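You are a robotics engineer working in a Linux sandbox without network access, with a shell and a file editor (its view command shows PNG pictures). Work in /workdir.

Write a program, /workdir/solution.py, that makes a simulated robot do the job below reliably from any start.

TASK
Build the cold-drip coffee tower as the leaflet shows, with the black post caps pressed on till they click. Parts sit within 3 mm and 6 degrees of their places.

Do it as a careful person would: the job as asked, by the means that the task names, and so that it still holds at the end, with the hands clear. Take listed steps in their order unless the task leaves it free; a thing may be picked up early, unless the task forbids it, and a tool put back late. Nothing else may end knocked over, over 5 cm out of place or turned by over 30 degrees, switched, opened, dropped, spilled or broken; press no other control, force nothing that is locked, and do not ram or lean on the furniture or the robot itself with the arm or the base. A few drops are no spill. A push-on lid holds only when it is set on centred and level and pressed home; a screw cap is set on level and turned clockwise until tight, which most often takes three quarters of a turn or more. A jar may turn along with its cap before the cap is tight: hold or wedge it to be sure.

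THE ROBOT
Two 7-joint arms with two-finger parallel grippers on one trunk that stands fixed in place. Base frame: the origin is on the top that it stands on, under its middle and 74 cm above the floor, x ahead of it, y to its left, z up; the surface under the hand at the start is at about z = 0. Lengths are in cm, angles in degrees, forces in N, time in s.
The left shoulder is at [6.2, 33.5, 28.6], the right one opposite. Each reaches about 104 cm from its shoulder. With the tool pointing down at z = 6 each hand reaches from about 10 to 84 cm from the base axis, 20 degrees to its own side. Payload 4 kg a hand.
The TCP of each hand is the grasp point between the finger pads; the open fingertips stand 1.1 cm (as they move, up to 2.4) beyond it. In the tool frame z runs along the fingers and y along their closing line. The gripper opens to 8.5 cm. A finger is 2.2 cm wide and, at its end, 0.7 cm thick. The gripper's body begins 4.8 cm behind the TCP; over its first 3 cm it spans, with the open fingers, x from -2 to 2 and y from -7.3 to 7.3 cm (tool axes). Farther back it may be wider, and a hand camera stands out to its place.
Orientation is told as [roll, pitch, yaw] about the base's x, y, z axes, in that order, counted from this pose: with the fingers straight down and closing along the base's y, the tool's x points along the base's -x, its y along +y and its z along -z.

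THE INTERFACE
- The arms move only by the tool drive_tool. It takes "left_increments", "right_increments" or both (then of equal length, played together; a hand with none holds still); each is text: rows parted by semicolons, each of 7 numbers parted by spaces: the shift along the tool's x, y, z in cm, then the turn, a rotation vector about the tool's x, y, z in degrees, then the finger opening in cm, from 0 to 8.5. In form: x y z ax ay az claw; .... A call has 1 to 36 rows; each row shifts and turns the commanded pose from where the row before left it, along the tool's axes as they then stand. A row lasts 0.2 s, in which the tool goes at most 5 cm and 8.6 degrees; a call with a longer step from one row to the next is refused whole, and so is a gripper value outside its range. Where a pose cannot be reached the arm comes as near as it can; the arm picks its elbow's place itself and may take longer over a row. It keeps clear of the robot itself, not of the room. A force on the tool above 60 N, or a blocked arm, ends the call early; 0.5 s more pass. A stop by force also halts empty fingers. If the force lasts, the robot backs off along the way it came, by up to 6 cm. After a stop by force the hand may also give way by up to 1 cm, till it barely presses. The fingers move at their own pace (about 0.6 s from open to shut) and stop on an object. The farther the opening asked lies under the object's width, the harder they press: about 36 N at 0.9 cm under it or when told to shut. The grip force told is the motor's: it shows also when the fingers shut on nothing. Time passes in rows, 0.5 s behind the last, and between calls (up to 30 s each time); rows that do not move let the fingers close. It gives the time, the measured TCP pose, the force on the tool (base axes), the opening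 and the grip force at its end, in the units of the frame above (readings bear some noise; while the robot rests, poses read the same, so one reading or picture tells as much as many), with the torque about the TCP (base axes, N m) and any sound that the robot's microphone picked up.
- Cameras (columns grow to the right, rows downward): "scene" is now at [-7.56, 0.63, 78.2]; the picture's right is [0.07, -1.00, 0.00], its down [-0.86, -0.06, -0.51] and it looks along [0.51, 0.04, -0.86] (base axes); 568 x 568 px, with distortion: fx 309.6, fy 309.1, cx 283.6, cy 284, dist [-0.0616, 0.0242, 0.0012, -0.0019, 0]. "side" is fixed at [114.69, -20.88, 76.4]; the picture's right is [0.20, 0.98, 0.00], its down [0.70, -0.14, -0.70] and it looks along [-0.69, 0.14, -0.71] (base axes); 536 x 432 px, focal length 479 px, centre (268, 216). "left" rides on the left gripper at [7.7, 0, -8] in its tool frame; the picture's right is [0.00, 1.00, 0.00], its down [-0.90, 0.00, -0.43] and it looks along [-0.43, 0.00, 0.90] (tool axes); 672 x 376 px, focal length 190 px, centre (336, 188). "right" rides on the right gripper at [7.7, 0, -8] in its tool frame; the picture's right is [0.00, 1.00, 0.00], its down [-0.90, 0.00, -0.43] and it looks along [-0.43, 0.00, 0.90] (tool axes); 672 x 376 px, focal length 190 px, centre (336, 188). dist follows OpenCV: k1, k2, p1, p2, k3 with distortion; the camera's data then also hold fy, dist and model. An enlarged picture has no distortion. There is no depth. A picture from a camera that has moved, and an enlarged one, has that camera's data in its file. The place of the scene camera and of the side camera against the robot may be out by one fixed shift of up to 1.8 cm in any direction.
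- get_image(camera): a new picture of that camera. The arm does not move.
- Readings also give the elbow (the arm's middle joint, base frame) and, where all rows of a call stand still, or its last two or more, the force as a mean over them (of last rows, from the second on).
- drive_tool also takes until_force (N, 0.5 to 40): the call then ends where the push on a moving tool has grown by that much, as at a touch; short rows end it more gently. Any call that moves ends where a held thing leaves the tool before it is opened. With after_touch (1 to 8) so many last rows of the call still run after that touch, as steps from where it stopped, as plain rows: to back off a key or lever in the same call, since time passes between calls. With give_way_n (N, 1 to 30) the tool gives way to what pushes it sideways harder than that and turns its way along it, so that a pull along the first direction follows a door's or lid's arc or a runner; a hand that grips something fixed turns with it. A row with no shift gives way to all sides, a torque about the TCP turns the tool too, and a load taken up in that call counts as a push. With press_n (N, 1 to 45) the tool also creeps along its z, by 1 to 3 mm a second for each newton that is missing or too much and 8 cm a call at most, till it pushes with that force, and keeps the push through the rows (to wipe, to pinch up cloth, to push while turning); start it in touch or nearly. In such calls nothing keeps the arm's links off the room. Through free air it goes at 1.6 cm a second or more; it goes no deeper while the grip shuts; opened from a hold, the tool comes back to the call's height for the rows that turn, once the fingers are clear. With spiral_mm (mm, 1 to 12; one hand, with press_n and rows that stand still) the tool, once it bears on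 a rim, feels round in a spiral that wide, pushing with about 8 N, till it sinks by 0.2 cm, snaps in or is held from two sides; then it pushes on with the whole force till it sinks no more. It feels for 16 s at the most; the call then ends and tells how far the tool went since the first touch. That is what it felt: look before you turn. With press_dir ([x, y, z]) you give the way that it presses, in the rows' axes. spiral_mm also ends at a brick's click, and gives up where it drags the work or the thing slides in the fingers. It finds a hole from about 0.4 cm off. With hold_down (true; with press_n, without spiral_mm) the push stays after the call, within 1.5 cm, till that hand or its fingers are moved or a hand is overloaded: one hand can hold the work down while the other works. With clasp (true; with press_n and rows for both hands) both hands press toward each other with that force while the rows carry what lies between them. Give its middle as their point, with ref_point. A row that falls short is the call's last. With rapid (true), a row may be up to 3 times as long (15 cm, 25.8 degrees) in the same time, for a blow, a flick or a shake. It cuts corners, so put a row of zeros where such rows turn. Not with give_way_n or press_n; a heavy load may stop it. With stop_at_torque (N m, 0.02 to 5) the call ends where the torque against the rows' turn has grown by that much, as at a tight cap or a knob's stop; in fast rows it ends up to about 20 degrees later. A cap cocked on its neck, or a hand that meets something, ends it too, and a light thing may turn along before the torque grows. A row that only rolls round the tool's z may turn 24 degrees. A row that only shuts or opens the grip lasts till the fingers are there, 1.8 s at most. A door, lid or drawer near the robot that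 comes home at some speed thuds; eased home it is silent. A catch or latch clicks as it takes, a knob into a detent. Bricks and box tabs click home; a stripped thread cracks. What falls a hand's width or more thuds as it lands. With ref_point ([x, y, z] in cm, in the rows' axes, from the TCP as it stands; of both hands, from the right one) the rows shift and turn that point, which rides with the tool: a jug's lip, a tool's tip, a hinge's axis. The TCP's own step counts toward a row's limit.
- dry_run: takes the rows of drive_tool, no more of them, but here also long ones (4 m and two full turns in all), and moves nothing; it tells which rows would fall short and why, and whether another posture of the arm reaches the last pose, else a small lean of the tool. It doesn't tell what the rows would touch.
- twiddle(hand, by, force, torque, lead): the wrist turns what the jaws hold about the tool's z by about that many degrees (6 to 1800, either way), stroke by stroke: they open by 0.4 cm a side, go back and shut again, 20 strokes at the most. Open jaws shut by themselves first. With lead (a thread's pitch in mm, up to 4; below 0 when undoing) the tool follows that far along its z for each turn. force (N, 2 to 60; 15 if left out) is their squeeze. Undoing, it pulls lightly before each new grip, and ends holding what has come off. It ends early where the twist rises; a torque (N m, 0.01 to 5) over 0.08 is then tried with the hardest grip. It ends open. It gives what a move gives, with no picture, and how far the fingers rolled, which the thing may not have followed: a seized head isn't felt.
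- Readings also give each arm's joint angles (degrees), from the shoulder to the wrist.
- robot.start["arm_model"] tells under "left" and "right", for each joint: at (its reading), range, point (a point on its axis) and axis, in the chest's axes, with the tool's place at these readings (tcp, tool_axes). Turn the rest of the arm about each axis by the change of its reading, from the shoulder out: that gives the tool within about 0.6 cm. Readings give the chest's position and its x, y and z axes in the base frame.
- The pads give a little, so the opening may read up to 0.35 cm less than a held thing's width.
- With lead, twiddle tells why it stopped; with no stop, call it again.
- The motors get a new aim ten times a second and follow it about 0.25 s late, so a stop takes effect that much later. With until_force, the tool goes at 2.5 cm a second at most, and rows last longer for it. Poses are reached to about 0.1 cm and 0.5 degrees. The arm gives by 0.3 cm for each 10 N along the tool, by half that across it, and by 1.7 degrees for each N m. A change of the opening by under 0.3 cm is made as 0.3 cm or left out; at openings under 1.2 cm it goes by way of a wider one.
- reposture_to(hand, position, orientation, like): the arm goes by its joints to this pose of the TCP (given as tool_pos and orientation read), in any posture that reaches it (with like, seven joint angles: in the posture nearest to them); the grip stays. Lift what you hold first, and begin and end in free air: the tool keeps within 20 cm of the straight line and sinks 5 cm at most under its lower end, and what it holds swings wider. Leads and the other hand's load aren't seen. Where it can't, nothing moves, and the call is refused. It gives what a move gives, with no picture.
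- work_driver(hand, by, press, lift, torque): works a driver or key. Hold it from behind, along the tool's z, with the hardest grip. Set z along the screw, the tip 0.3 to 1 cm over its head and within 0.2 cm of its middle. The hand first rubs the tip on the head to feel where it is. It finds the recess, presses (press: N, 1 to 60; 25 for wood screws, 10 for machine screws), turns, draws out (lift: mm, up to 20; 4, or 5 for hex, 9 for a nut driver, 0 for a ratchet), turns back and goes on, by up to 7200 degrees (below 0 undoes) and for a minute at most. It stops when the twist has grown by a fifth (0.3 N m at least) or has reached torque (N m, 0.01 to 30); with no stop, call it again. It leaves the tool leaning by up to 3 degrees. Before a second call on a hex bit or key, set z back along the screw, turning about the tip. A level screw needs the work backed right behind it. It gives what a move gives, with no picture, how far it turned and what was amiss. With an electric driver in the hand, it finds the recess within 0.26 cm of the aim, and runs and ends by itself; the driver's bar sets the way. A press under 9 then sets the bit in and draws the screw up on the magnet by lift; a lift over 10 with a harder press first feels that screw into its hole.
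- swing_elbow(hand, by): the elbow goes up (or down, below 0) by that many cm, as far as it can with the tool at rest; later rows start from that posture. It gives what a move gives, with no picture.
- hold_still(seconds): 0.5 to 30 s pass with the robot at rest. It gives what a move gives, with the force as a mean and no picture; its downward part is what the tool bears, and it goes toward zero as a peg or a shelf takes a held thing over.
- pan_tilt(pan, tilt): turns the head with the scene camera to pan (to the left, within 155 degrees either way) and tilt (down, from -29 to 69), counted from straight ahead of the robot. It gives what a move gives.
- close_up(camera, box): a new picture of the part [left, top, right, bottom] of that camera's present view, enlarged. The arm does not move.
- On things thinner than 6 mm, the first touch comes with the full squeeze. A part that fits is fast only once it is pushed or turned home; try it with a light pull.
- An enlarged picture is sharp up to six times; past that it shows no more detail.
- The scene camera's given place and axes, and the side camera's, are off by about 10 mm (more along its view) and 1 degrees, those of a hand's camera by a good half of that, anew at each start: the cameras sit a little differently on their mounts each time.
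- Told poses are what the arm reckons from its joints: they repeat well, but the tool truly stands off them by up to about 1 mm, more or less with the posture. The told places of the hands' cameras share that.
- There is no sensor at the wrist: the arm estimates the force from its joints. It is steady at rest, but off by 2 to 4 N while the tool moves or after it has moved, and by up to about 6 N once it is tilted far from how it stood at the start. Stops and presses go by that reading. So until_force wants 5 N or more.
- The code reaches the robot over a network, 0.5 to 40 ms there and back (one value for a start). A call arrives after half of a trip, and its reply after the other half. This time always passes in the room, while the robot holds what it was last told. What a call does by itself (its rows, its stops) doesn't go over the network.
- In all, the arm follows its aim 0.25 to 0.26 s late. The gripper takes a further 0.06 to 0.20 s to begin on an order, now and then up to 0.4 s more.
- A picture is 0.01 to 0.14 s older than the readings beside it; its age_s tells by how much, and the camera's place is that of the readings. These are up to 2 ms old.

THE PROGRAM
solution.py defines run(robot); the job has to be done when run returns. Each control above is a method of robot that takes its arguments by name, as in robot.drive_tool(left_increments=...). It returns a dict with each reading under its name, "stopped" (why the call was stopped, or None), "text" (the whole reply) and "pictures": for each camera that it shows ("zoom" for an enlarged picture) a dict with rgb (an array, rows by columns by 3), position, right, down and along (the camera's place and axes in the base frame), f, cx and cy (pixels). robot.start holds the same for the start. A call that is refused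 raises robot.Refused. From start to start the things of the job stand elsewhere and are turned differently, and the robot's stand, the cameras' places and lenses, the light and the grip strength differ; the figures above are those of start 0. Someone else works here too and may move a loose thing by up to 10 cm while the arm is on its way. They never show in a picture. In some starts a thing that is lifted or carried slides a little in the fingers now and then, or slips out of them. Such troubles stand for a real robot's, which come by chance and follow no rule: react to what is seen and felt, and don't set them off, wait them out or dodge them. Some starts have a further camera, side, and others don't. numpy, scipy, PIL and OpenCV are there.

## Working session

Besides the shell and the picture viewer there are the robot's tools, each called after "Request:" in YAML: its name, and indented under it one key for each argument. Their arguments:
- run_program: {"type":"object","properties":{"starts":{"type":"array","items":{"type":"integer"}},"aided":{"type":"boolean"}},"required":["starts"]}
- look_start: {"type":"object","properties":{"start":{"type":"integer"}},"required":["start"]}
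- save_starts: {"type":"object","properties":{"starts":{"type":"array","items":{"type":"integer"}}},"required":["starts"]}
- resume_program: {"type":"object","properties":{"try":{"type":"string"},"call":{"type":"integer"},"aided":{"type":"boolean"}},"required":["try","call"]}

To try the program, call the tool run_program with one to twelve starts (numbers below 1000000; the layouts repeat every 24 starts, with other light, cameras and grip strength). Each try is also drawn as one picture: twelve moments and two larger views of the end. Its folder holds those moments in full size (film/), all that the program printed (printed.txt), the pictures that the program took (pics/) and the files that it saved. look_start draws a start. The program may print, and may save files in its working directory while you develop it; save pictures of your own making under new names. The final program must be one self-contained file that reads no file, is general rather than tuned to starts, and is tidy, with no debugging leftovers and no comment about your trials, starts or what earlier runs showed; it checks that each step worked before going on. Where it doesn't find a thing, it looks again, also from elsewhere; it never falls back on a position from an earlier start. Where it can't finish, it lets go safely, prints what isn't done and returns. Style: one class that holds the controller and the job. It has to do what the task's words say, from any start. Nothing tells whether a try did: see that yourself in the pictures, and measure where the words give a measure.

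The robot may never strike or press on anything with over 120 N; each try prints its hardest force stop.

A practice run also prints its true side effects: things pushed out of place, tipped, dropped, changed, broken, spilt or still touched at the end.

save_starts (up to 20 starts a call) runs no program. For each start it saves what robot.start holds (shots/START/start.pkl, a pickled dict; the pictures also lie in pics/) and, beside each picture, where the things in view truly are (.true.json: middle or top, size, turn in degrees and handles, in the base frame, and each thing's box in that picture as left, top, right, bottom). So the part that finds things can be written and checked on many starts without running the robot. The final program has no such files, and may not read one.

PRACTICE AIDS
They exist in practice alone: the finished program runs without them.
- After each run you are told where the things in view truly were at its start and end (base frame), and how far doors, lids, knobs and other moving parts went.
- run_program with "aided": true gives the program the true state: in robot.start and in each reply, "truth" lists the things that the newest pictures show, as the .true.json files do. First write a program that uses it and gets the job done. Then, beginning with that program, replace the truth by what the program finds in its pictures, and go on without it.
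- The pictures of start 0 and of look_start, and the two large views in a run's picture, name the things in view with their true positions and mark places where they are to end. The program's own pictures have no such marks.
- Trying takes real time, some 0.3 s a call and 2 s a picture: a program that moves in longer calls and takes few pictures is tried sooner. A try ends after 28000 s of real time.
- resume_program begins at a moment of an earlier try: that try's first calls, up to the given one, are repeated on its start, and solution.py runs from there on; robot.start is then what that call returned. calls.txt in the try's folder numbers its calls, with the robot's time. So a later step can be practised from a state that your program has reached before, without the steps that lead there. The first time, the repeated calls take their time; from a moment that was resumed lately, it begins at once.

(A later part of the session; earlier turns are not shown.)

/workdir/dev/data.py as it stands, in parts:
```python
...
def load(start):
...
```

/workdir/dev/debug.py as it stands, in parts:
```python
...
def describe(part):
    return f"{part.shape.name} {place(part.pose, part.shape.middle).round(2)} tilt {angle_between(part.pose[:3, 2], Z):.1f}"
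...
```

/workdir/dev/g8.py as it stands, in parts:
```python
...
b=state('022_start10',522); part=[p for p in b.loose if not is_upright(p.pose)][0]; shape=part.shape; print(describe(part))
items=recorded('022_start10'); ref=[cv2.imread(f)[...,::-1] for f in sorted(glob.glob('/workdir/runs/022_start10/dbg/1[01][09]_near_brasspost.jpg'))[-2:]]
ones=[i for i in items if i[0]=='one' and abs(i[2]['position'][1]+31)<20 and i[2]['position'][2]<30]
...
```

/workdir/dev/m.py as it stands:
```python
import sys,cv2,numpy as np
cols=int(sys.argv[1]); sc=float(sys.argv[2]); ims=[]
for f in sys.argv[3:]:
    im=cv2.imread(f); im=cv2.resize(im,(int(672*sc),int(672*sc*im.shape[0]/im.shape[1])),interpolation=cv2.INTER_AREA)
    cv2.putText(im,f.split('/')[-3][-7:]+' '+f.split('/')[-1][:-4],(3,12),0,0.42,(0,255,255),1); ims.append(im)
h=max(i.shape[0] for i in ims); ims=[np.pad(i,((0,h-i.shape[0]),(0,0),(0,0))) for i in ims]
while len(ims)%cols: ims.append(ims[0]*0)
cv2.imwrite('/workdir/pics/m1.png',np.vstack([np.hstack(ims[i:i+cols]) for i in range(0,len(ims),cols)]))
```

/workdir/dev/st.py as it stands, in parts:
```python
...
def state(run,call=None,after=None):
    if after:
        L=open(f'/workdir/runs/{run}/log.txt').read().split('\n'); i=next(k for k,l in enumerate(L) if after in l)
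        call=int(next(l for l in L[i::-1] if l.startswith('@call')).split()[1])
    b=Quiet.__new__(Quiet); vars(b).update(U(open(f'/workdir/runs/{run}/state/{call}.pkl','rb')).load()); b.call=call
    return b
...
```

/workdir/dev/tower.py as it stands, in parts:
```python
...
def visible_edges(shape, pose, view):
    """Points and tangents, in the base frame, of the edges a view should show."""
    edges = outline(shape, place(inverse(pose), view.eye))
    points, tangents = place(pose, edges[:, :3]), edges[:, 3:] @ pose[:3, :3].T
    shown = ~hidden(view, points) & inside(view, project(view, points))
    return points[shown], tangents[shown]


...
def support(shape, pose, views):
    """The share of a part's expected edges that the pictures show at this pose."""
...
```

Request:
run_program:
  starts: [117,118,119,120,121,122,123]
  aided: true

```text
start 117: the program ran to its end; ended at 822 s after 620 calls; force stops 0; side effects: none; picture: runs/035_start117/film.png
truly, at the start (base frame, cm): coffee tower base middle [44.2, -3.2, 1.3], turned 91.0 degrees; walnut post middle [44.5, -46.0, 7.8], turned 90.0 degrees; brass post middle [38.0, -43.3, 6.6], turned 90.0 degrees; walnut post middle [44.5, -40.5, 7.8], turned 90.0 degrees; brass post middle [38.0, -37.8, 6.6], turned 90.0 degrees; walnut post middle [44.5, -35.0, 7.8], turned 90.0 degrees; brass post middle [38.0, -32.3, 6.6], turned 90.0 degrees; walnut shelf middle [56.8, -40.9, 2.5], turned 90.0 degrees; maple shelf middle [54.2, -30.5, 2.5], turned 150.0 degrees; coffee carafe middle [57.7, 17.3, 5.2], turned 140.0 degrees; brewing cup middle [48.7, 25.1, 5.0], turned 91.0 degrees; steel filter middle [36.8, 9.3, 4.2], turned 118.0 degrees; brass dripper middle [40.3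, 19.9, 3.2], turned 152.0 degrees; water funnel middle [37.8, 29.1, 5.6], turned 30.0 degrees; funnel lid middle [69.9, 11.4, 1.6], turned -128.0 degrees; post cap middle [45.0, -29.0, 2.3], turned 0.0 degrees
truly, at the end (base frame, cm): coffee tower base middle [44.3, -3.2, 1.3], turned 91.0 degrees; walnut post middle [37.7, -3.2, 7.5], turned -160.0 degrees; brass post middle [47.5, 2.6, 18.7], turned -157.0 degrees; walnut post middle [47.7, -8.8, 7.5], turned 130.0 degrees; brass post middle [37.7, -3.2, 18.7], turned -160.0 degrees; walnut post middle [47.5, 2.6, 7.5], turned 135.0 degrees; brass post middle [47.7, -8.8, 18.7], turned 117.0 degrees; walnut shelf middle [42.6, -3.2, 12.2], turned 91.0 degrees; maple shelf middle [45.1, -4.6, 23.2], turned -149.0 degrees; coffee carafe middle [44.3, -3.2, 6.2], turned 109.0 degrees; brewing cup middle [44.3, -3.2, 14.9], turned 59.0 degrees; steel filter middle [44.2, -3.1, 16.7], turned 54.0 degrees; brass dripper middle [44.3, -3.1, 23.3], turned 95.0 degrees; water funnel middle [44.3, -3.1, 28.4], turned -9.0 degrees; funnel lid middle [44.3, -3.1, 33.6], turned -153.0 degrees; post cap middle [37.7, -3.2, 24.8], turned 60.0 degrees
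The tower is built.
built 17 real 1457 s

start 118: the program ran to its end; ended at 804 s after 605 calls; force stops 0; side effects: none; picture: runs/035_start118/film.png
truly, at the start (base frame, cm): coffee tower base middle [43.1, -8.3, 1.3], turned 89.0 degrees; walnut post middle [44.5, -46.0, 7.8], turned 90.0 degrees; brass post middle [38.0, -43.3, 6.6], turned 90.0 degrees; walnut post middle [44.5, -40.5, 7.8], turned 90.0 degrees; brass post middle [38.0, -37.8, 6.6], turned 90.0 degrees; walnut post middle [44.5, -35.0, 7.8], turned 90.0 degrees; brass post middle [38.0, -32.3, 6.6], turned 90.0 degrees; walnut shelf middle [56.8, -40.9, 2.5], turned 90.0 degrees; maple shelf middle [54.2, -30.5, 2.5], turned 150.0 degrees; coffee carafe middle [43.4, 16.7, 5.2], turned 68.0 degrees; brewing cup middle [47.0, 25.5, 5.0], turned 90.0 degrees; steel filter middle [56.4, 13.2, 4.8], turned -172.0 degrees; brass dripper middle [45.3, 8.1, 2.0], turned -68.0 degrees; water funnel middle [51.0, 34.1, 5.6], turned 87.0 degrees; funnel lid middle [47.8, 42.9, 1.6], turned 110.0 degrees; post cap middle [45.0, -29.0, 2.3], turned 0.0 degrees
truly, at the end (base frame, cm): coffee tower base middle [43.1, -8.3, 1.3], turned 89.0 degrees; walnut post middle [36.5, -8.2, 7.5], turned -172.0 degrees; brass post middle [46.5, -2.7, 18.7], turned -177.0 degrees; walnut post middle [46.3, -14.1, 7.5], turned 154.0 degrees; brass post middle [36.5, -8.2, 18.7], turned -170.0 degrees; walnut post middle [46.5, -2.7, 7.5], turned 123.0 degrees; brass post middle [46.4, -14.1, 18.7], turned 115.0 degrees; walnut shelf middle [41.4, -8.3, 12.2], turned 89.0 degrees; maple shelf middle [43.9, -9.8, 23.2], turned -151.0 degrees; coffee carafe middle [43.1, -8.3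, 6.2], turned 41.0 degrees; brewing cup middle [43.1, -8.4, 14.9], turned 15.0 degrees; steel filter middle [43.2, -8.3, 16.7], turned 165.0 degrees; brass dripper middle [43.1, -8.4, 23.3], turned -161.0 degrees; water funnel middle [43.1, -8.4, 28.4], turned 40.0 degrees; funnel lid middle [43.2, -8.4, 33.6], turned 53.0 degrees; post cap middle [46.5, -2.7, 24.8], turned 137.0 degrees
The tower is built.
built 17 real 1325 s

start 119: the program ran to its end; ended at 1152 s after 906 calls; force stops 0; side effects: none; picture: runs/035_start119/film.png
truly, at the start (base frame, cm): coffee tower base middle [44.1, -6.7, 1.3], turned 124.0 degrees; walnut post middle [70.8, -36.0, 7.8], turned 137.0 degrees; brass post middle [64.4, -38.9, 6.6], turned 137.0 degrees; walnut post middle [66.8, -32.3, 7.8], turned 137.0 degrees; brass post middle [60.4, -35.2, 6.6], turned 137.0 degrees; walnut post middle [62.8, -28.5, 7.8], turned 137.0 degrees; brass post middle [56.4, -31.5, 6.6], turned 137.0 degrees; walnut shelf middle [75.5, -23.5, 2.5], turned 137.0 degrees; maple shelf middle [66.1, -18.4, 2.5], turned -163.0 degrees; coffee carafe middle [30.1, 2.3, 4.7], turned 111.0 degrees; brewing cup middle [22.3, 16.2, 5.0], turned 135.0 degrees; steel filter middle [33.9, 16.6, 4.8], turned 16.0 degrees; brass dripper middle [28.7, 28.3, 2.6], turned -12.0 degrees; water funnel middle [20.0, 34.0, 4.4], turned -42.0 degrees; funnel lid middle [9.3, 16.5, 2.8], turned -26.0 degrees; post cap middle [58.7, -24.1, 2.3], turned 47.0 degrees
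truly, at the end (base frame, cm): coffee tower base middle [44.1, -6.7, 1.3], turned 124.0 degrees; walnut post middle [43.6, -0.2, 7.5], turned -176.0 degrees; brass post middle [50.0, -9.6, 18.7], turned 166.0 degrees; walnut post middle [50.0, -9.6, 7.5], turned -180.0 degrees; brass post middle [38.6, -10.4, 18.7], turned -176.0 degrees; walnut post middle [38.6, -10.4, 7.5], turned -169.0 degrees; brass post middle [43.6, -0.2, 18.7], turned -162.0 degrees; walnut shelf middle [42.7, -7.7, 12.2], turned 124.0 degrees; maple shelf middle [45.5, -7.5, 23.2], turned -116.0 degrees; coffee carafe middle [44.0, -6.7, 6.2], turned 112.0 degrees; brewing cup middle [44.1, -6.8, 14.9], turned 170.0 degrees; steel filter middle [44.1, -6.8, 16.7], turned -2.0 degrees; brass dripper middle [43.9, -6.8, 23.3], turned 76.0 degrees; water funnel middle [44.0, -6.8, 28.4], turned 134.0 degrees; funnel lid middle [43.9, -6.8, 33.6], turned 88.0 degrees; post cap middle [50.0, -9.6, 24.8], turned -45.0 degrees
Setback at the post cap: the post cap is not to be seen between the pads
Setback at the post cap: the post cap did not stay where it was put
Setback at the post cap: the post cap does not sit in its place
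Setback at the water funnel: the water funnel has been moved
The tower is built.
built 17 real 2003 s

start 120: the program ran to its end; ended at 1238 s after 997 calls; force stops 0; side effects: none; picture: runs/035_start120/film.png
truly, at the start (base frame, cm): coffee tower base middle [40.2, -8.0, 1.3], turned 129.0 degrees; walnut post middle [71.1, -36.4, 7.8], turned 135.0 degrees; brass post middle [64.6, -39.1, 6.6], turned 135.0 degrees; walnut post middle [67.2, -32.5, 7.8], turned 135.0 degrees; brass post middle [60.7, -35.2, 6.6], turned 135.0 degrees; walnut post middle [63.3, -28.7, 7.8], turned 135.0 degrees; brass post middle [56.8, -31.3, 6.6], turned 135.0 degrees; walnut shelf middle [76.2, -24.1, 2.5], turned 135.0 degrees; maple shelf middle [67.0, -18.6, 2.5], turned -165.0 degrees; coffee carafe middle [27.9, 9.7, 5.2], turned -56.0 degrees; brewing cup middle [22.2, 19.1, 5.0], turned 139.0 degrees; steel filter middle [44.8, 11.2, 3.6], turned -170.0 degrees; brass dripper middle [22.2, 3.4, 3.2], turned -180.0 degrees; water funnel middle [12.6, 13.8, 5.6], turned -171.0 degrees; funnel lid middle [23.6, 38.8, 2.8], turned 110.0 degrees; post cap middle [59.4, -24.1, 2.3], turned 45.0 degrees
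truly, at the end (base frame, cm): coffee tower base middle [40.2, -8.0, 1.3], turned 129.0 degrees; walnut post middle [39.2, -1.5, 7.5], turned -165.0 degrees; brass post middle [46.5, -10.4, 18.7], turned 165.0 degrees; walnut post middle [46.4, -10.4, 7.5], turned -178.0 degrees; brass post middle [35.1, -12.1, 18.7], turned 169.0 degrees; walnut post middle [35.1, -12.1, 7.5], turned -170.0 degrees; brass post middle [39.2, -1.5, 18.7], turned 178.0 degrees; walnut shelf middle [38.9, -9.0, 12.2], turned 128.0 degrees; maple shelf middle [41.8, -8.6, 23.2], turned -111.0 degrees; coffee carafe middle [40.2, -7.9, 6.2], turned -59.0 degrees; brewing cup middle [40.2, -7.9, 14.9], turned 153.0 degrees; steel filter middle [40.1, -8.0, 16.7], turned 158.0 degrees; brass dripper middle [40.3, -8.0, 23.3], turned 126.0 degrees; water funnel middle [40.3, -8.0, 28.4], turned -50.0 degrees; funnel lid middle [40.2, -7.9, 33.6], turned 157.0 degrees; post cap middle [35.1, -12.1, 24.8], turned 8.0 degrees
Setback at the steel filter: the steel filter is not in the fingers
Setback at the brass post: the brass post has gone from its place
Setback at the brass post: the brass post has gone from its place
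Setback at the brass post: no brass post is in sight and reach
Setback at the brass post: the brass post has gone from its place
The tower is built.
built 17 real 2496 s

start 121: the program ran to its end; ended at 872 s after 684 calls; force stops 0; side effects: none; picture: runs/035_start121/film.png
truly, at the start (base frame, cm): coffee tower base middle [45.6, -7.8, 1.3], turned 105.0 degrees; walnut post middle [44.5, -46.0, 7.8], turned 90.0 degrees; brass post middle [38.0, -43.3, 6.6], turned 90.0 degrees; walnut post middle [44.5, -40.5, 7.8], turned 90.0 degrees; brass post middle [38.0, -37.8, 6.6], turned 90.0 degrees; walnut post middle [44.5, -35.0, 7.8], turned 90.0 degrees; brass post middle [38.0, -32.3, 6.6], turned 90.0 degrees; walnut shelf middle [56.8, -40.9, 2.5], turned 90.0 degrees; maple shelf middle [54.2, -30.5, 2.5], turned 150.0 degrees; coffee carafe middle [52.8, 18.8, 5.2], turned 111.0 degrees; brewing cup middle [47.5, 27.7, 5.0], turned 95.0 degrees; steel filter middle [35.5, 17.0, 4.8], turned 175.0 degrees; brass dripper middle [54.1, 28.5, 3.2], turned -173.0 degrees; water funnel middle [64.4, 36.1, 5.6], turned 118.0 degrees; funnel lid middle [65.1, 4.1, 1.6], turned 140.0 degrees; post cap middle [45.0, -29.0, 2.3], turned 0.0 degrees
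truly, at the end (base frame, cm): coffee tower base middle [45.6, -7.8, 1.3], turned 105.0 degrees; walnut post middle [39.2, -9.5, 7.5], turned -172.0 degrees; brass post middle [47.3, -1.4, 18.7], turned -160.0 degrees; walnut post middle [50.3, -12.5, 7.5], turned 174.0 degrees; brass post middle [39.2, -9.5, 18.7], turned 176.0 degrees; walnut post middle [47.3, -1.4, 7.5], turned 135.0 degrees; brass post middle [50.3, -12.5, 18.7], turned 126.0 degrees; walnut shelf middle [44.0, -8.2, 12.2], turned 105.0 degrees; maple shelf middle [46.8, -9.0, 23.2], turned -135.0 degrees; coffee carafe middle [45.7, -7.7, 6.2], turned 88.0 degrees; brewing cup middle [45.6, -7.8, 14.9], turned 58.0 degrees; steel filter middle [45.6, -7.7, 16.7], turned 150.0 degrees; brass dripper middle [45.6, -7.9, 23.3], turned 140.0 degrees; water funnel middle [45.6, -7.9, 28.4], turned 79.0 degrees; funnel lid middle [45.7, -7.8, 33.6], turned 136.0 degrees; post cap middle [47.3, -1.4, 24.8], turned -13.0 degrees
Setback at the brewing cup: the brewing cup has been moved
The tower is built.
built 17 real 1424 s

start 122: the program ran to its end; ended at 978 s after 771 calls; force stops 0; side effects: none; picture: runs/035_start122/film.png
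truly, at the start (base frame, cm): coffee tower base middle [46.4, 3.7, 1.3], turned 66.0 degrees; walnut post middle [44.5, -36.0, 7.8], turned 90.0 degrees; brass post middle [38.0, -33.3, 6.6], turned 90.0 degrees; walnut post middle [44.5, -30.5, 7.8], turned 90.0 degrees; brass post middle [38.0, -27.8, 6.6], turned 90.0 degrees; walnut post middle [44.5, -25.0, 7.8], turned 90.0 degrees; brass post middle [38.0, -22.3, 6.6], turned 90.0 degrees; walnut shelf middle [56.8, -30.9, 2.5], turned 90.0 degrees; maple shelf middle [54.2, -20.5, 2.5], turned 150.0 degrees; coffee carafe middle [57.6, 23.6, 5.2], turned 118.0 degrees; brewing cup middle [45.6, 34.5, 5.0], turned 89.0 degrees; steel filter middle [36.9, 14.5, 1.4], turned 178.0 degrees; brass dripper middle [46.8, 27.8, 3.2], turned -76.0 degrees; water funnel middle [51.5, 54.2, 4.4], turned -117.0 degrees; funnel lid middle [62.5, 49.2, 2.1], turned 133.0 degrees; post cap middle [45.0, -19.0, 2.3], turned 0.0 degrees
truly, at the end (base frame, cm): coffee tower base middle [46.4, 3.7, 1.3], turned 66.0 degrees; walnut post middle [40.4, 6.4, 7.5], turned 165.0 degrees; brass post middle [40.3, 6.4, 18.7], turned 132.0 degrees; walnut post middle [51.7, 7.5, 7.5], turned 135.0 degrees; brass post middle [51.8, 7.5, 18.7], turned 79.0 degrees; walnut post middle [47.0, -2.9, 7.5], turned 75.0 degrees; brass post middle [47.0, -2.8, 18.7], turned 57.0 degrees; walnut shelf middle [46.5, 2.0, 12.2], turned -174.0 degrees; maple shelf middle [46.5, 2.1, 23.2], turned -174.0 degrees; coffee carafe middle [46.3, 3.7, 6.2], turned 93.0 degrees; brewing cup middle [46.3, 3.7, 14.9], turned 63.0 degrees; steel filter middle [46.2, 3.8, 16.7], turned 13.0 degrees; brass dripper middle [46.4, 3.7, 23.3], turned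 -118.0 degrees; water funnel middle [46.4, 3.8, 28.4], turned -168.0 degrees; funnel lid middle [46.4, 3.8, 33.6], turned 62.0 degrees; post cap middle [40.3, 6.4, 24.8], turned 91.0 degrees
Setback at the carafe: the carafe is not in the fingers
Setback at the post cap: the post cap has been moved
The tower is built.
built 17 real 1492 s

start 123: the program ran to its end; ended at 1248 s after 1017 calls; force stops 0; side effects: none; picture: runs/035_start123/film.png
truly, at the start (base frame, cm): coffee tower base middle [43.7, -1.7, 1.3], turned 84.0 degrees; walnut post middle [45.1, -45.7, 7.8], turned 92.0 degrees; brass post middle [38.5, -43.3, 6.6], turned 92.0 degrees; walnut post middle [44.9, -40.2, 7.8], turned 92.0 degrees; brass post middle [38.3, -37.8, 6.6], turned 92.0 degrees; walnut post middle [44.7, -34.7, 7.8], turned 92.0 degrees; brass post middle [38.1, -32.3, 6.6], turned 92.0 degrees; walnut shelf middle [57.3, -40.2, 2.5], turned 92.0 degrees; maple shelf middle [54.2, -29.9, 2.5], turned 152.0 degrees; coffee carafe middle [52.5, 14.5, 5.2], turned 0.0 degrees; brewing cup middle [48.0, 25.7, 5.0], turned 89.0 degrees; steel filter middle [39.0, 28.0, 4.8], turned 144.0 degrees; brass dripper middle [37.3, 15.1, 3.2], turned -179.0 degrees; water funnel middle [51.1, 41.5, 4.4], turned -95.0 degrees; funnel lid middle [61.5, 17.8, 2.8], turned 77.0 degrees; post cap middle [45.0, -28.7, 2.3], turned 2.0 degrees
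truly, at the end (base frame, cm): coffee tower base middle [43.7, -1.7, 1.3], turned 84.0 degrees; walnut post middle [37.2, -1.0, 7.5], turned -164.0 degrees; brass post middle [47.7, 3.6, 18.7], turned -174.0 degrees; walnut post middle [47.7, 3.6, 7.5], turned 145.0 degrees; brass post middle [37.2, -1.0, 18.7], turned -172.0 degrees; walnut post middle [46.3, -7.8, 7.5], turned -152.0 degrees; brass post middle [46.4, -7.8, 18.7], turned 123.0 degrees; walnut shelf middle [42.1, -1.5, 12.2], turned 83.0 degrees; maple shelf middle [44.5, -3.2, 23.2], turned -157.0 degrees; coffee carafe middle [43.8, -1.6, 6.2], turned -77.0 degrees; brewing cup middle [43.7, -1.6, 14.9], turned 60.0 degrees; steel filter middle [43.8, -1.6, 16.7], turned 116.0 degrees; brass dripper middle [43.8, -1.7, 23.3], turned -150.0 degrees; water funnel middle [43.9, -1.6, 28.4], turned -144.0 degrees; funnel lid middle [43.8, -1.7, 33.6], turned 58.0 degrees; post cap middle [46.4, -7.8, 24.8], turned -26.0 degrees
Setback at the carafe: the carafe is not in the fingers
Setback at the carafe: the carafe has been moved
Setback at the maple shelf: stopped in row 4 (right hand): the held thing left the tool; the commanded pose is now the measured one
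Setback at the maple shelf: stopped in row 23 (left hand): the held thing left the tool; the commanded pose is now the measured one
Setback at the brass dripper: the brass dripper has gone from its place
The tower is built.
built 17 real 2613 s
```

```bash
cd /workdir; for s in 119 120 123; do echo "== $s"; grep "DROP\|   S \|shift to\|SETBACK\|met at\|set down\|drag\|^short\|^base" runs/035_start$s/log.txt | cut -c1-200; done; grep -B22 -A3 "cap does not sit" runs/035_start119/log.txt | grep -v settle | cut -c1-170
```

```text
== 119
   S  carafe [30.12  2.18  4.86] tilt 19.0 score 0.58 merit 0.52 rival 0.25
   S  brass dripper [28.6  28.21  2.74] tilt 57.7 score 0.45 merit 0.40 rival 0.19
SETBACK the post cap is not to be seen between the pads 641.6
   set down post cap [27.52 12.04  1.91] tilt 0.1 [2.9, 2.6, -0.6]
SETBACK the post cap did not stay where it was put 667.0
base [44.05 -6.81 -0.  ] 0.26 old 0.32
   S  post cap [26.77 13.86  1.78] tilt 1.4 score 0.47 merit 0.47 rival 0.26
   S  brass dripper [28.58 28.2   2.65] tilt 57.7 score 0.47 merit 0.42 rival 0.24
SETBACK the post cap does not sit in its place 802.1
base [44.03 -6.8  -0.06] 0.27 old 0.28
   S  funnel lid [ 9.08 16.54  2.41] tilt 0.7 score 0.70 merit 0.70 rival 0.37
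   S  brass dripper [28.57 28.27  2.55] tilt 56.4 score 0.44 merit 0.40 rival 0.23
   S  post cap [51.66  1.85  0.82] tilt 88.1 score 0.39 merit 0.35 rival 0.28
shift to post cap [29.5 12.   2.1] tilt 90.0
   set down post cap [29.51 12.04  2.13] tilt 90.1 [0.3, 0.7, 1.1]
SETBACK the water funnel has been moved 1004.0
base [44.04 -6.8  -0.03] 0.28 old 0.29
   S  water funnel [17.03 41.67  3.64] tilt 51.3 score 0.56 merit 0.50 rival 0.22
== 120
   S BAD brass post [15.92 54.18  5.8 ] tilt 7.7 score 0.60 merit 0.60 rival 0.49 [([64.6, -39.1, 6.6], 0), ([60.7, -35.2, 6.6], 0), ([56.8, -31.3, 6.6], 0)]
   S BAD brass post [17.04 53.34  7.66] tilt 6.2 score 0.57 merit 0.57 rival 0.49 [([64.6, -39.1, 6.6], 0), ([60.7, -35.2, 6.6], 0), ([56.8, -31.3, 6.6], 0)]
SETBACK the steel filter is not in the fingers 360.8
base [40.1  -7.87 -0.03] 0.22 old 0.26
   S BAD brass post [16.28 53.94  6.35] tilt 7.5 score 0.60 merit 0.60 rival 0.24 [([64.6, -39.1, 6.6], 0), ([60.7, -35.2, 6.6], 0), ([56.8, -31.3, 6.6], 0)]
   S BAD brass post [17.1  53.31  7.59] tilt 6.4 score 0.56 merit 0.56 rival 0.24 [([64.6, -39.1, 6.6], 0), ([60.7, -35.2, 6.6], 0), ([56.8, -31.3, 6.6], 0)]
SETBACK the brass post has gone from its place 534.6
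base [40.   -8.   -0.17] 0.26 old 0.26
   S BAD brass post [16.28 53.94  6.35] tilt 7.6 score 0.58 merit 0.58 rival 0.24 [([64.6, -39.1, 6.6], 0), ([60.7, -35.2, 6.6], 0), ([39.2, -1.6, 18.7], 0)]
   S BAD brass post [17.06 53.34  7.58] tilt 6.5 score 0.55 merit 0.39 rival 0.24 [([64.6, -39.1, 6.6], 0), ([60.7, -35.2, 6.6], 0), ([39.2, -1.6, 18.7], 0)]
SETBACK the brass post has gone from its place 620.4
base [39.97 -8.   -0.15] 0.24 old 0.28
   S BAD brass post [ 63.42 -67.09   1.  ] tilt 89.9 score 0.37 merit 0.30 rival 0.27 [([64.6, -39.1, 6.6], 0), ([60.7, -35.2, 6.6], 0), ([39.2, -1.6, 18.7], 0)]
   S BAD brass post [ 62.96 -64.58   1.08] tilt 88.7 score 0.32 merit 0.28 rival 0.27 [([64.6, -39.1, 6.6], 0), ([60.7, -35.2, 6.6], 0), ([39.2, -1.6, 18.7], 0)]
drag brass post [ 63.41 -70.64   3.13] tilt 90.2 [3.9 0.8 0. ] lean 0
SETBACK no brass post is in sight and reach 712.8
base [40.03 -8.07 -0.13] 0.26 old 0.25
   S BAD brass post [50.89 16.82  2.96] tilt 90.5 score 0.36 merit 0.32 rival 0.26 [([64.6, -39.1, 6.6], 0), ([60.7, -35.2, 6.6], 0), ([39.2, -1.6, 18.7], 0)]
   S  brass post [ 60.48 -35.05   6.7 ] tilt 2.1 score 0.51 merit 0.29 rival 0.26
SETBACK the brass post has gone from its place 831.5
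base [40.07 -7.91 -0.04] 0.28 old 0.27
   S  brass post [ 64.34 -39.13   6.79] tilt 0.5 score 0.50 merit 0.15 rival 0.24
== 123
SETBACK the carafe is not in the fingers 144.0
base [43.69 -1.62  0.03] 0.74 old 0.70
   S  carafe [51.85 14.54  5.23] tilt 0.1 score 0.65 merit 0.65 rival 0.23
SETBACK the carafe has been moved 213.6
base [43.78 -1.65 -0.04] 0.64 old 0.54
   S  carafe [47.12 17.54  5.18] tilt 0.3 score 0.61 merit 0.61 rival 0.24
SETBACK stopped in row 4 (right hand): the held thing left the tool; the commanded pose is now the measured one 695.3
base [43.69 -1.63  0.01] 0.32 old 0.32
   S  maple shelf [43.22 18.22  3.22] tilt 19.5 score 0.85 merit 0.76 rival 0.18
   S BAD brass dripper [68.18 17.88  3.31] tilt 93.8 score 0.27 merit 0.10 rival 0.21 [([36.0, 17.2, 3.2], 88)]
SETBACK stopped in row 23 (left hand): the held thing left the tool; the commanded pose is now the measured one 814.7
base [43.73 -1.65  0.  ] 0.34 old 0.34
   S  maple shelf [35.19 11.49  2.35] tilt 7.3 score 0.80 merit 0.80 rival 0.17
   S  brass dripper [34.93 17.81  3.18] tilt 86.2 score 0.59 merit 0.53 rival 0.29
SETBACK the brass dripper has gone from its place 1070.6
base [43.66 -1.64  0.01] 0.31 old 0.29
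   S  brass dripper [37.46 15.88  2.63] tilt 56.5 score 0.71 merit 0.64 rival 0.15
   pressing [50.26 -9.24 27.23] [-0.8, 1.3, 13.8]
   held 0.37 w 2.31 foot [-0.    0.02 -0.05] turn [ 0.  0. -0.]
   pressing [50.28 -9.26 27.09] [-0.3, 0.0, 15.0]
   pressed to {} [ 0.22 -0.17  0.57] [-0.4, 0.2, 9.8]
   held 0.34 w 2.21 foot [-0.01  0.   -0.01] turn [ 0. -0. -0.]
   SPIRAL ['the left tool went since the first touch: [0.04, -0.13, 0.0]']
   pressing [50.33 -9.34 27.08] [0.8, 1.4, 8.9]
   pressed to {'spiral_mm': 4} [ 0.18 -0.27  0.56] [1.0, 0.3, 4.6]
   held 0.34 w 2.21 foot [-0.   -0.01 -0.02] turn [-0.  0.  0.]
   bearer maple shelf [44.11 -6.79 23.26] tilt 0.4 0.58 moved [-0.01 -0.02  0.03]
   held 0.36 w 2.21 foot [0.   0.01 0.02] turn [ 0.  0. -0.]
   held 0.36 w 2.21 foot [ 0.   -0.01 -0.01] turn [ 0.  0. -0.]
   touch at [-0.08 -0.03  0.51] [0.5, 0.7, 7.5] lean 15
   pressing [50.08 -9.14 27.09] [-1.4, 0.7, 14.7]
   held 0.34 w 2.21 foot [ 0.   -0.01  0.01] turn [ 0.  0. -0.]
   pressing [50.18 -9.12 26.31] [-0.1, 3.1, 24.7]
   pressed to {} [ 0.1   0.   -0.27] [-0.1, 1.1, 15.6]
   SOUND heard: thud ['heard']
   relocate 0.39 tint 0.03 [0.42 0.12 0.32]
   check post cap [ 0.1   0.   -0.27] tilt 0.7
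   TRUE maple shelf | left [ 1.5 -0.8] 23.2 0 own [ 6.12 -2.93]
SETBACK the post cap does not sit in its place 802.1
@call 620 troubled True real 1403
base [44.03 -6.8  -0.06] 0.27 old 0.28
lacking post cap
```

```bash
cd /workdir; grep -B14 -A32 "cap is not to be seen" runs/035_start119/log.txt | grep -v "settle\|TRUE" | cut -c1-150; ls runs/035_start119/dbg | grep -n cap | tr '\n' ' ' | sed 's/_postcap.jpg//g; s/[0-9]*://g'; echo; ls runs/035_start120/dbg | grep brasspost | tr '\n' ' ' | sed 's/_brasspost.jpg//g'; grep -B3 -A3 "^drag" runs/035_start120/log.txt | cut -c1-150; cat src/e_search.py | sed -n 1,205p
```

```text
   check post cap [-0.03  0.05  0.04] tilt 0.4
@call 473 troubled False real 998
post cap, right hand, t 615.8 [69.9, 7.5, 24.7, 94.2, -3.2, 78.7, -74.4]
   relocate 0.74 tint 0.95 [ 0.01  0.02 -0.03]
   post cap [ 58.74 -24.17   2.23] tilt 0.5 cost 2.0 grip 0.0 pitch 0 lean 1
   confirm 0.72 [-0.02  0.    0.  ]
   confirm 0.71 [-0.02 -0.    0.01]
   grip 1.76 39.8 [2.8, 1.2, 1.5] [-0.02  0.06  0.1 ]
   held 0.64 w 1.76 foot [-0.02  0.06 -0.04] turn [-0.  -0.1 -0. ]
   bearer maple shelf [44.14 -6.79 23.24] tilt 0.2 0.68 moved [-0.05  0.02 -0.01]
   held 0.21 w 1.6 foot [-0.01  0.   -0.04] turn [-0.  0. -0.]
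   held 0.07 w 1.6 foot [-0.02  0.   -0.06] turn [-0. -0. -0.]
SETBACK the post cap is not to be seen between the pads 641.6
@call 493 troubled True real 1034
   held 0.07 w 1.6 foot [-0.02 -0.01 -0.03] turn [ 0. -0.  0.]
   held 0.08 w 1.6 foot [-0.   -0.   -0.01] turn [-0.  0. -0.]
   set down post cap [27.52 12.04  1.91] tilt 0.1 [2.9, 2.6, -0.6]
   relocate 0.26 tint 0.88 [-0.57  2.28 -0.16]
SETBACK the post cap did not stay where it was put 667.0
@call 506 troubled True real 1070
base [44.05 -6.81 -0.  ] 0.26 old 0.32
stock 4 of 4 spots [70, 10, 0]
   S  post cap [26.77 13.86  1.78] tilt 1.4 score 0.47 merit 0.47 rival 0.26
   S  brass dripper [28.58 28.2   2.65] tilt 57.7 score 0.47 merit 0.42 rival 0.24
@call 567 troubled False real 1164
post cap, left hand, t 697.5 [-3.6, 11.1, 15.7, 80.8, -2.7, 88.5, 3.2]
   relocate 0.44 tint 0.79 [ 0.09 -0.11  0.19]
   post cap [26.78 13.83  1.96] tilt 5.6 cost 5.7 grip 3.5 pitch 15 lean 9
   confirm 0.37 [ 0.02 -0.01 -0.01]
   confirm 0.31 [ 0.03 -0.    0.  ]
   grip 2.35 39.8 [0.6, 0.4, 1.3] [ 0.02 -0.04 -0.03]
   held 0.19 w 2.35 foot [-0.01 -0.06 -0.11] turn [ 0.  0. -0.]
   bearer maple shelf [44.12 -6.77 23.23] tilt 0.6 0.54 moved [-0.02  0.01 -0.  ]
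   held 0.34 w 2.35 foot [-0.01  0.14 -0.07] turn [-0.  0.  0.]
   held 0.30 w 2.35 foot [-0.01  0.04 -0.03] turn [ 0.  0. -0.]
   touch at [-0.01 -0.04  0.7 ] [0.3, 1.7, 2.0] lean 15
   pressing [50.26 -9.24 27.23] [-0.8, 1.3, 13.8]
   held 0.37 w 2.31 foot [-0.    0.02 -0.05] turn [ 0.  0. -0.]
   pressing [50.28 -9.26 27.09] [-0.3, 0.0, 15.0]
   pressed to {} [ 0.22 -0.17  0.57] [-0.4, 0.2, 9.8]
   held 0.34 w 2.21 foot [-0.01  0.   -0.01] turn [ 0. -0. -0.]
   SPIRAL ['the left tool went since the first touch: [0.04, -0.13, 0.0]']
   pressing [50.33 -9.34 27.08] [0.8, 1.4, 8.9]
   pressed to {'spiral_mm': 4} [ 0.18 -0.27  0.56] [1.0, 0.3, 4.6]
124_near 125_near 126_confirm 127_confirm 128_held 131_held 132_held 133_check 134_check 135_near 136_near 137_confirm 138_confirm 139_held 142_held 143_held 144_check 145_check 146_near 147_near 148_confirm 149_confirm 150_held 153_held 154_held 155_held 156_held 157_near 158_near 159_confirm 160_confirm 161_held 164_held 165_held 166_held 167_held 168_held 171_held 172_held 173_held 174_check 175_check 176_near 177_near 178_confirm 179_confirm 180_held 181_held 182_near 183_near 184_confirm 185_confirm 186_held 189_held 190_held 191_check 192_check 
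084_near 085_near 086_confirm 087_confirm 088_held 091_held 092_held 093_check 094_check 095_near 096_near 101_check 102_check 103_near 104_near 107_check 108_check 111_check 112_check 113_near 114_near 115_confirm 116_confirm 117_held 120_held 121_held 122_check 123_check 124_near 125_near 128_check 129_check 130_check 131_check 132_near 133_near 134_confirm 135_confirm 136_held 139_held 140_held 141_check 142_check 148_seat 149_seat    TRUE brass post | right [-1.   6.4] 18.7 0 own [-1.    6.47]
@call 554 troubled False real 1510
   relocate 0.46 tint 0.66 [-0.04 -3.52  2.16]
drag brass post [ 63.41 -70.64   3.13] tilt 90.2 [3.9 0.8 0. ] lean 0
SETBACK no brass post is in sight and reach 712.8
@call 563 troubled True real 1536
base [40.03 -8.07 -0.13] 0.26 old 0.25
# ------------------------------------------------------------------ searching

SEARCH_CELL = 0.35
SEARCH_TILE = 36
TEMPLATE_POINTS = 56
HIGHLIGHT = 235
TINT_AXES = np.array([(0.85, -0.52), (-0.33, 1.37), (-0.52, -0.85)])
SPOT_CELL = 0.5
TIPPING_TILTS = (28, 50, 105, 135)


def direction_maps(view):
    """For each edge direction, how clearly such an edge runs near each pixel."""
    if view.directions is None:
        cos, sin = 0, 0
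        for channel in cv2.split(view.image):
            dx, dy = (cv2.Sobel(channel, -1, *order, scale=1 / 8) for order in ((1, 0), (0, 1)))
            cos += cv2.GaussianBlur(dx * dx - dy * dy, (0, 0), 1)
            sin += cv2.GaussianBlur(2 * dx * dy, (0, 0), 1)
        energy = np.hypot(cos, sin) + 1e-6
        contrast = np.maximum(np.sqrt(energy) - 1.5 * view.grain, 0)
        strength = contrast / (contrast + view.grain + 1)
        size = 2 * round(0.1 * view.f / view.distance) + 1
        maps = []
        for a in np.arange(DIRECTIONS) * 2 * np.pi / DIRECTIONS:
            agreement = np.maximum(-(cos * float(np.cos(a)) + sin * float(np.sin(a))) / energy, 0)
            spread = cv2.dilate(strength * agreement ** 3, np.ones((size, size), np.uint8))
            maps.append(cv2.convertScaleAbs(cv2.GaussianBlur(spread, (0, 0), size / 2), alpha=127))
        offset = 128 - (sum(maps, np.int16([0])) // DIRECTIONS).astype(np.uint8)
        view.directions = [np.dstack(maps[k:k + 4]) + offset[..., None] for k in range(0, DIRECTIONS, 4)]
    return view.directions


def edge_volume(view, corner, cells):
    """The direction maps as they fall on a block of cells: direction, z, y, x."""
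    lens = np.array([[view.f, 0, view.centre[0]], [0, view.f, view.centre[1]], [0, 0, 1]]) @ view.axes
    volume = np.empty((DIRECTIONS, *cells[::-1]), np.uint8)
    for k in range(cells[2]):
        plane = lens @ np.c_[X * SEARCH_CELL, Y * SEARCH_CELL, corner + k * SEARCH_CELL * Z - view.eye]
        layers = [cv2.warpPerspective(maps, plane, tuple(cells[:2]), flags=cv2.WARP_INVERSE_MAP, borderValue=(128,) * 4)
                  for maps in direction_maps(view)]
        volume[:, k] = np.dstack(layers).transpose(2, 0, 1)
    return volume


def template(shape, slant):
    """A fixed number of points, evenly spread over the edges that show from so many degrees off the axis."""
    if slant not in shape.templates:
        sight = turn(Y * slant) @ Z
        edges = outline(shape, shape.middle + 40 * sight, through_glass=slant < 55)
        lengths = np.cumsum(np.linalg.norm(np.cross(edges[:, 3:], sight), axis=1))
        shape.templates[slant] = edges[np.searchsorted(lengths, np.linspace(0, lengths[-1], TEMPLATE_POINTS))]
    return shape.templates[slant]


def posed_templates(shape, stances, centre, view):
    """Points about the part's middle and their picture directions, for each stance."""
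    rotations = stances[:, :3, :3]
    middles = centre + (stances[:, :3, 3] + rotations @ shape.middle) * Z
    sights = unit(np.einsum("sij,si->sj", rotations, view.eye - middles))
    if shape.flanks is not None:
        facing = Rotation.from_rotvec(np.arctan2(sights[:, 1], sights[:, 0])[:, None] * Z)
        rotations = rotations @ facing.as_matrix()
    edges = np.array([template(shape, 5 * round(a / 5)) for a in np.degrees(np.arccos(sights[:, 2]))])
    points = middles[:, None] + (edges[..., :3] - shape.middle) @ rotations.transpose(0, 2, 1)
    along = project(view, points + 0.01 * edges[..., 3:] @ rotations.transpose(0, 2, 1)) - project(view, points)
    directions = np.round(np.arctan2(along[..., 1], along[..., 0]) / np.pi * DIRECTIONS).astype(int)
    return points, directions % DIRECTIONS


def search(shape, stances, views, low, high, count):
    """The likeliest poses of a part whose middle lies between two corners."""
    tile = min(SEARCH_TILE, int(np.max(np.subtract(high, low)) / SEARCH_CELL) + 1)
    tiles = np.ceil(np.subtract(high, low) / SEARCH_CELL / tile).astype(int)
    margin = int(np.linalg.norm(shape.skin - shape.middle, axis=1).max() / SEARCH_CELL) + 2
    heights = np.array([place(stance, shape.skin)[:, 2] for stance in stances])
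    corner = np.r_[np.subtract(low, margin * SEARCH_CELL), heights.min() - SEARCH_CELL]
    cells = np.r_[tiles * tile + 2 * margin, int(np.ptp(heights) / SEARCH_CELL) + 3]
    scores = np.zeros((len(stances), *(tiles[::-1] * tile)), np.int16)
    for view in views:
        windows = sliding_window_view(edge_volume(view, corner, cells), (tile, tile), (2, 3))
        for x, y in grid(*(np.arange(n) * tile for n in tiles)):
            centre = np.r_[low + (np.array([x, y]) + tile // 2) * SEARCH_CELL, 0]
            points, directions = posed_templates(shape, stances, centre, view)
            if ((points - view.eye) @ view.axes[2]).min() < 2:
                continue
            i, j, k = np.round((points - corner) / SEARCH_CELL).astype(int).transpose(2, 0, 1)
            block = windows[directions, k.clip(0, cells[2] - 1), j - tile // 2, i - tile // 2]
            scores[:, y:y + tile, x:x + tile] += (block.sum(1, dtype=np.int16) - 128 * TEMPLATE_POINTS) // 4
        del windows
    best = scores.max(0).astype(np.float32)
    peaks = np.argwhere(best == cv2.dilate(best, np.ones((5, 5), np.uint8)))
    ranked = []
    for y, x in peaks[np.argsort(-best[tuple(peaks.T)])[:12 * count]]:
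        stance = stances[scores[:, y, x].argmax()]
        middle = low + np.array([x, y]) * SEARCH_CELL
        pose = shifted(stance, np.r_[middle - place(stance, shape.middle)[:2], 0])
        ranked.append((best[y, x] * (0.3 + tint_match(shape, pose, views)), pose))
    return [pose for _, pose in sorted(ranked, key=lambda entry: -entry[0])[:count]]


def plausibility(shape, pose):
    """A factor that speaks against poses inside the table, and against tipped parts that hover just over it."""
    lowest = place(pose, shape.skin)[:, 2].min()
    return 0.5 if lowest < -0.45 else 0.85 if 0.3 < lowest < TRAY_TOP - 0.3 and not is_upright(pose) else 1


def tint_match(shape, pose, views):
    """The share of the part's core that shows the part's colour at this pose, highlights aside."""
    matches, core = [0.5], place(pose, shape.core)
    for view in views:
        pixels = project(view, core)
        colours = sample(view.image, pixels[None].clip(-1e4, 1e4))[0]
        colours = colours[inside(view, pixels) & ~hidden(view, core) & (colours.max(1) < HIGHLIGHT)]
        miss = np.c_[(np.log(colours + 4) @ TINT_AXES - shape.tint.hue) / shape.tint.spread,
                     (colours.mean(1) / shape.tint.brightest - 1).clip(0) * 3]
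        matches.extend(np.exp(-(np.linalg.norm(miss, axis=1) - 0.5).clip(0) ** 2))
    return np.mean(matches)


def likeness(shape, pose, views):
    """How well the pictures bear out this part at this pose, by its edges and its tint."""
    return support(shape, pose, views) * (0.3 + 0.7 * tint_match(shape, pose, views))


def find(shape, stances, views, low, high, count):
    """Candidates for a part between two corners, the best first."""
    poses = [fit(shape, pose, views, (0.5, 0.5, 0.5, 6, 6, 6), 0.45)
             for some in np.array_split(stances, len(stances) // 300 + 1)
             for pose in search(shape, some, views, np.asarray(low), high, count)]
    found = [Record(shape=shape, pose=pose, score=likeness(shape, pose, views), handy=False) for pose in poses]
    return sorted(found, key=lambda part: -part.score)


def refined(part, views, reach):
    """The likeliest pose near a part's own; one that lies is also tried higher, lower, slid along and end for end."""
    def worth(pose):
        return likeness(shape, pose, views) * plausibility(shape, pose)

    def best(guesses):
        return max((fit(shape, guess, views, (0.4, 0.4, 0.3, 3, 3, 3), 0.4) for guess in guesses), key=worth)

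    shape, middle = part.shape, place(part.pose, part.shape.middle)[:2]
    pose = best([part.pose, *search(shape, part.pose[None], views, middle - reach, middle + reach, 3)])
    for _ in range(0 if is_upright(pose) or shape.folds else 2):
        pose = best(shifted(pose, rise * Z) for rise in span(1.2, 0.6))
        pose, flipped = (best(way_round @ frame(slide * Z) for slide in span(min(shape.height / 3, 2.3), 0.45))
                         for way_round in (pose, pose @ frame(2 * shape.middle, turn(X * 180))))
        pose = flipped if worth(flipped) > 1.04 * worth(pose) else pose
    return pose


def same_thing(part, other):
    """Whether a candidate is just the edges of a part that is known already."""
    gaps = cKDTree(place(other.pose, other.shape.skin)).query(place(part.pose, part.shape.edges[:, :3]))[0]
    apart = np.linalg.norm(place(part.pose, part.shape.middle) - place(other.pose, other.shape.middle))
    return np.mean(gaps < 0.5) > 0.45 or apart < 1.5


def resting(shape, rotation, floor):
    return frame(Z * (floor - (shape.skin @ rotation[2]).min()), rotation)


def settled(shape, pose):
    """The pose into which a part tips when it is let go on a flat top."""
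    tipped = turn(unit(np.cross(Z, pose[:3, 2])) * (shape.tips_to[tilt_of(pose)] - tilt_of(pose))) @ pose[:3, :3]
    rest = resting(shape, tipped, place(pose, shape.skin)[:, 2].min())
    return shifted(rest, (place(pose, shape.middle) - place(rest, shape.middle)) * (1, 1, 0))


def upright_stances(shape, floors):
    """The ways in which a part may stand on floors of these heights, or in a holder there."""
    yaws = np.arange(0, 360 / shape.folds, 35 / shape.radius) if shape.folds else [0]
    return np.array([resting(shape, turn(Z * yaw), floor + rise)
                     for floor in floors for rise in shape.rises for yaw in yaws])


def tipped_stances(shape, floors, tilts):
    """The ways in which a part may rest on these floors at these tilts."""
    stances = []
    for tilt in tilts:
        count = int(np.sin(np.radians(tilt)) * max(5 * np.hypot(shape.height / 2, shape.radius), 16)) + 1
        stances += [resting(shape, turn(heading(360 * k / count) * tilt) @ stance[:3, :3], floor)
                    for k in range(count) for floor in floors
                    for stance in upright_stances(shape, [0])[::len(shape.rises)]]
    return np.array(stances)


def find_at_rest(shape, floors, views, low, high, count):
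    """Candidates for a part that stands, lies or sits askew on an edge between two corners."""
    stances = [upright_stances(shape, floors)]
    if shape.radius > 1.5:
        stances.append(tipped_stances(shape, floors[:1], [12] if shape.folds else [14, 27]))
    if not shape.folds:
        stances.append(tipped_stances(shape, floors, {90, *shape.tips_to[35:]} - {0}))
    return [part for some in stances for part in find(shape, some, views, low, high, count)]


def find_propped(shape, floors, views, low, high, count):
    """Candidates for a part that leans on something, at any tilt."""
    tilts = (12, 26, 42, 60) if shape.folds else (*range(10, 180, 12), 88)
    return find(shape, tipped_stances(shape, floors, tilts), views, low, high, count)


def squared_up(pose, views):
```

View /workdir/runs/035_start120/film.png

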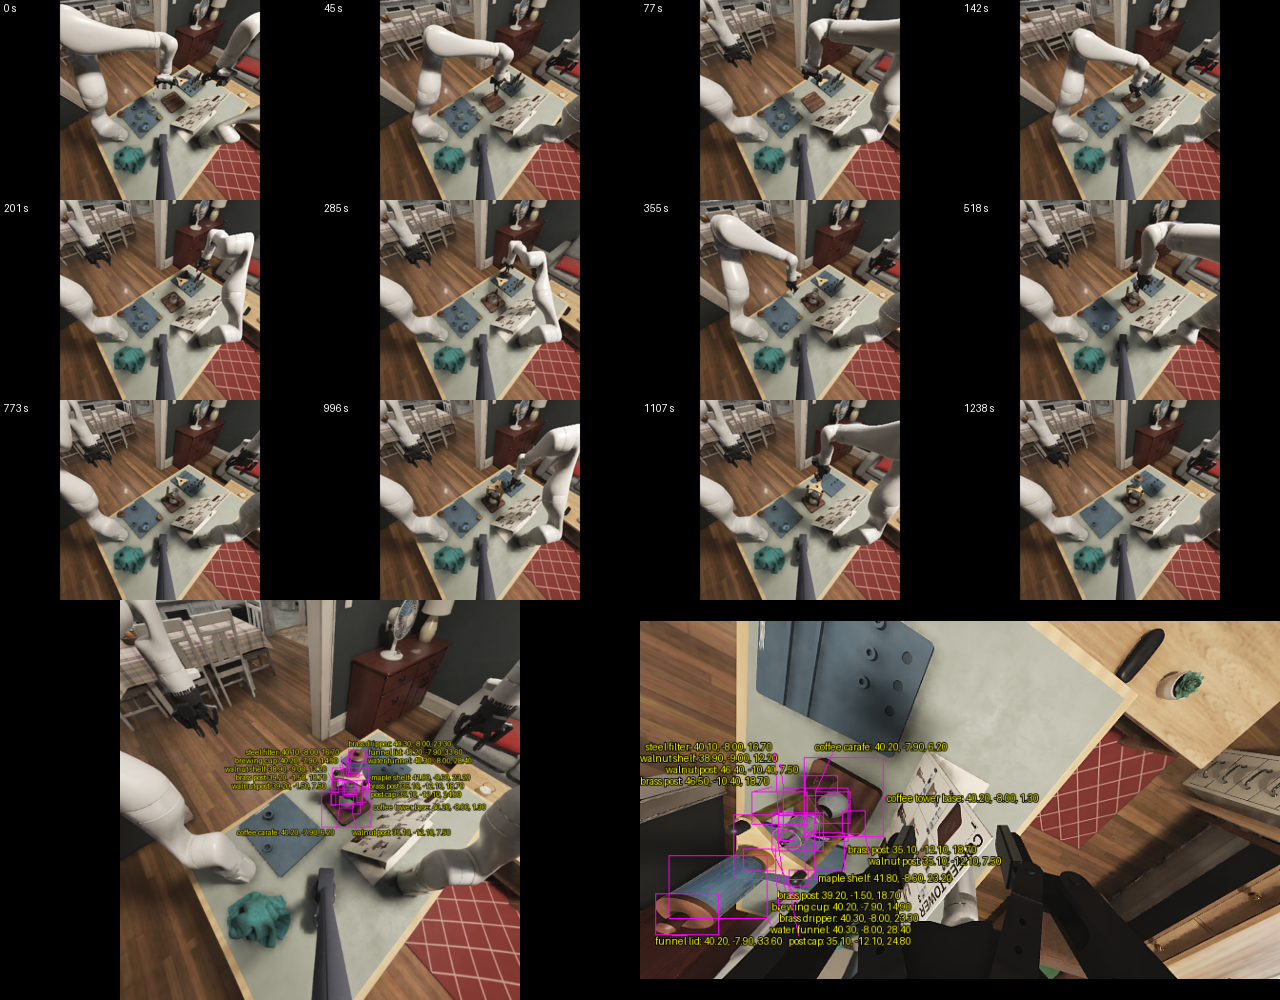

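```bash
cd /workdir; python3 dev/m.py 4 0.5 runs/035_start120/dbg/09[56]_* runs/035_start120/dbg/10[34]_* runs/035_start120/dbg/11[34]_* runs/035_start120/dbg/12[45]_* runs/035_start119/dbg/15[3478]_* runs/035_start119/dbg/159_* runs/035_start119/dbg/16[015]_*
cd dev; cat > g32.py <<'EOF'
from st import *
run='035_start120'
b=state(run,83); F=pickle.load(open(f'/workdir/runs/{run}/state/first.pk','rb'))
for p in b.loose:
    print(describe(p),f'{p.score:.2f}',[[(len(visible_edges(p.shape,p.pose,v)[0]),round(float(support(p.shape,p.pose,[v])),2)) for v in T if len(visible_edges(p.shape,p.pose,v)[0])>8] for T in F] if p.shape in (BRASS_POST,CAP) or p.shape is LID else '')
EOF
python3 g32.py 2>&1 | tail -18 | cut -c1-220
```

```text
Traceback (most recent call last):
  File "/workdir/dev/g32.py", line 3, in <module>
    b=state(run,83); F=pickle.load(open(f'/workdir/runs/{run}/state/first.pk','rb'))
  File "/workdir/dev/st.py", line 6, in state
    b=Quiet.__new__(Quiet); vars(b).update(U(open(f'/workdir/runs/{run}/state/{call}.pkl','rb')).load()); b.call=call
                                             ~~~~^^^^^^^^^^^^^^^^^^^^^^^^^^^^^^^^^^^^^^^^^^^^^^
FileNotFoundError: [Errno 2] No such file or directory: '/workdir/runs/035_start120/state/83.pkl'
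```

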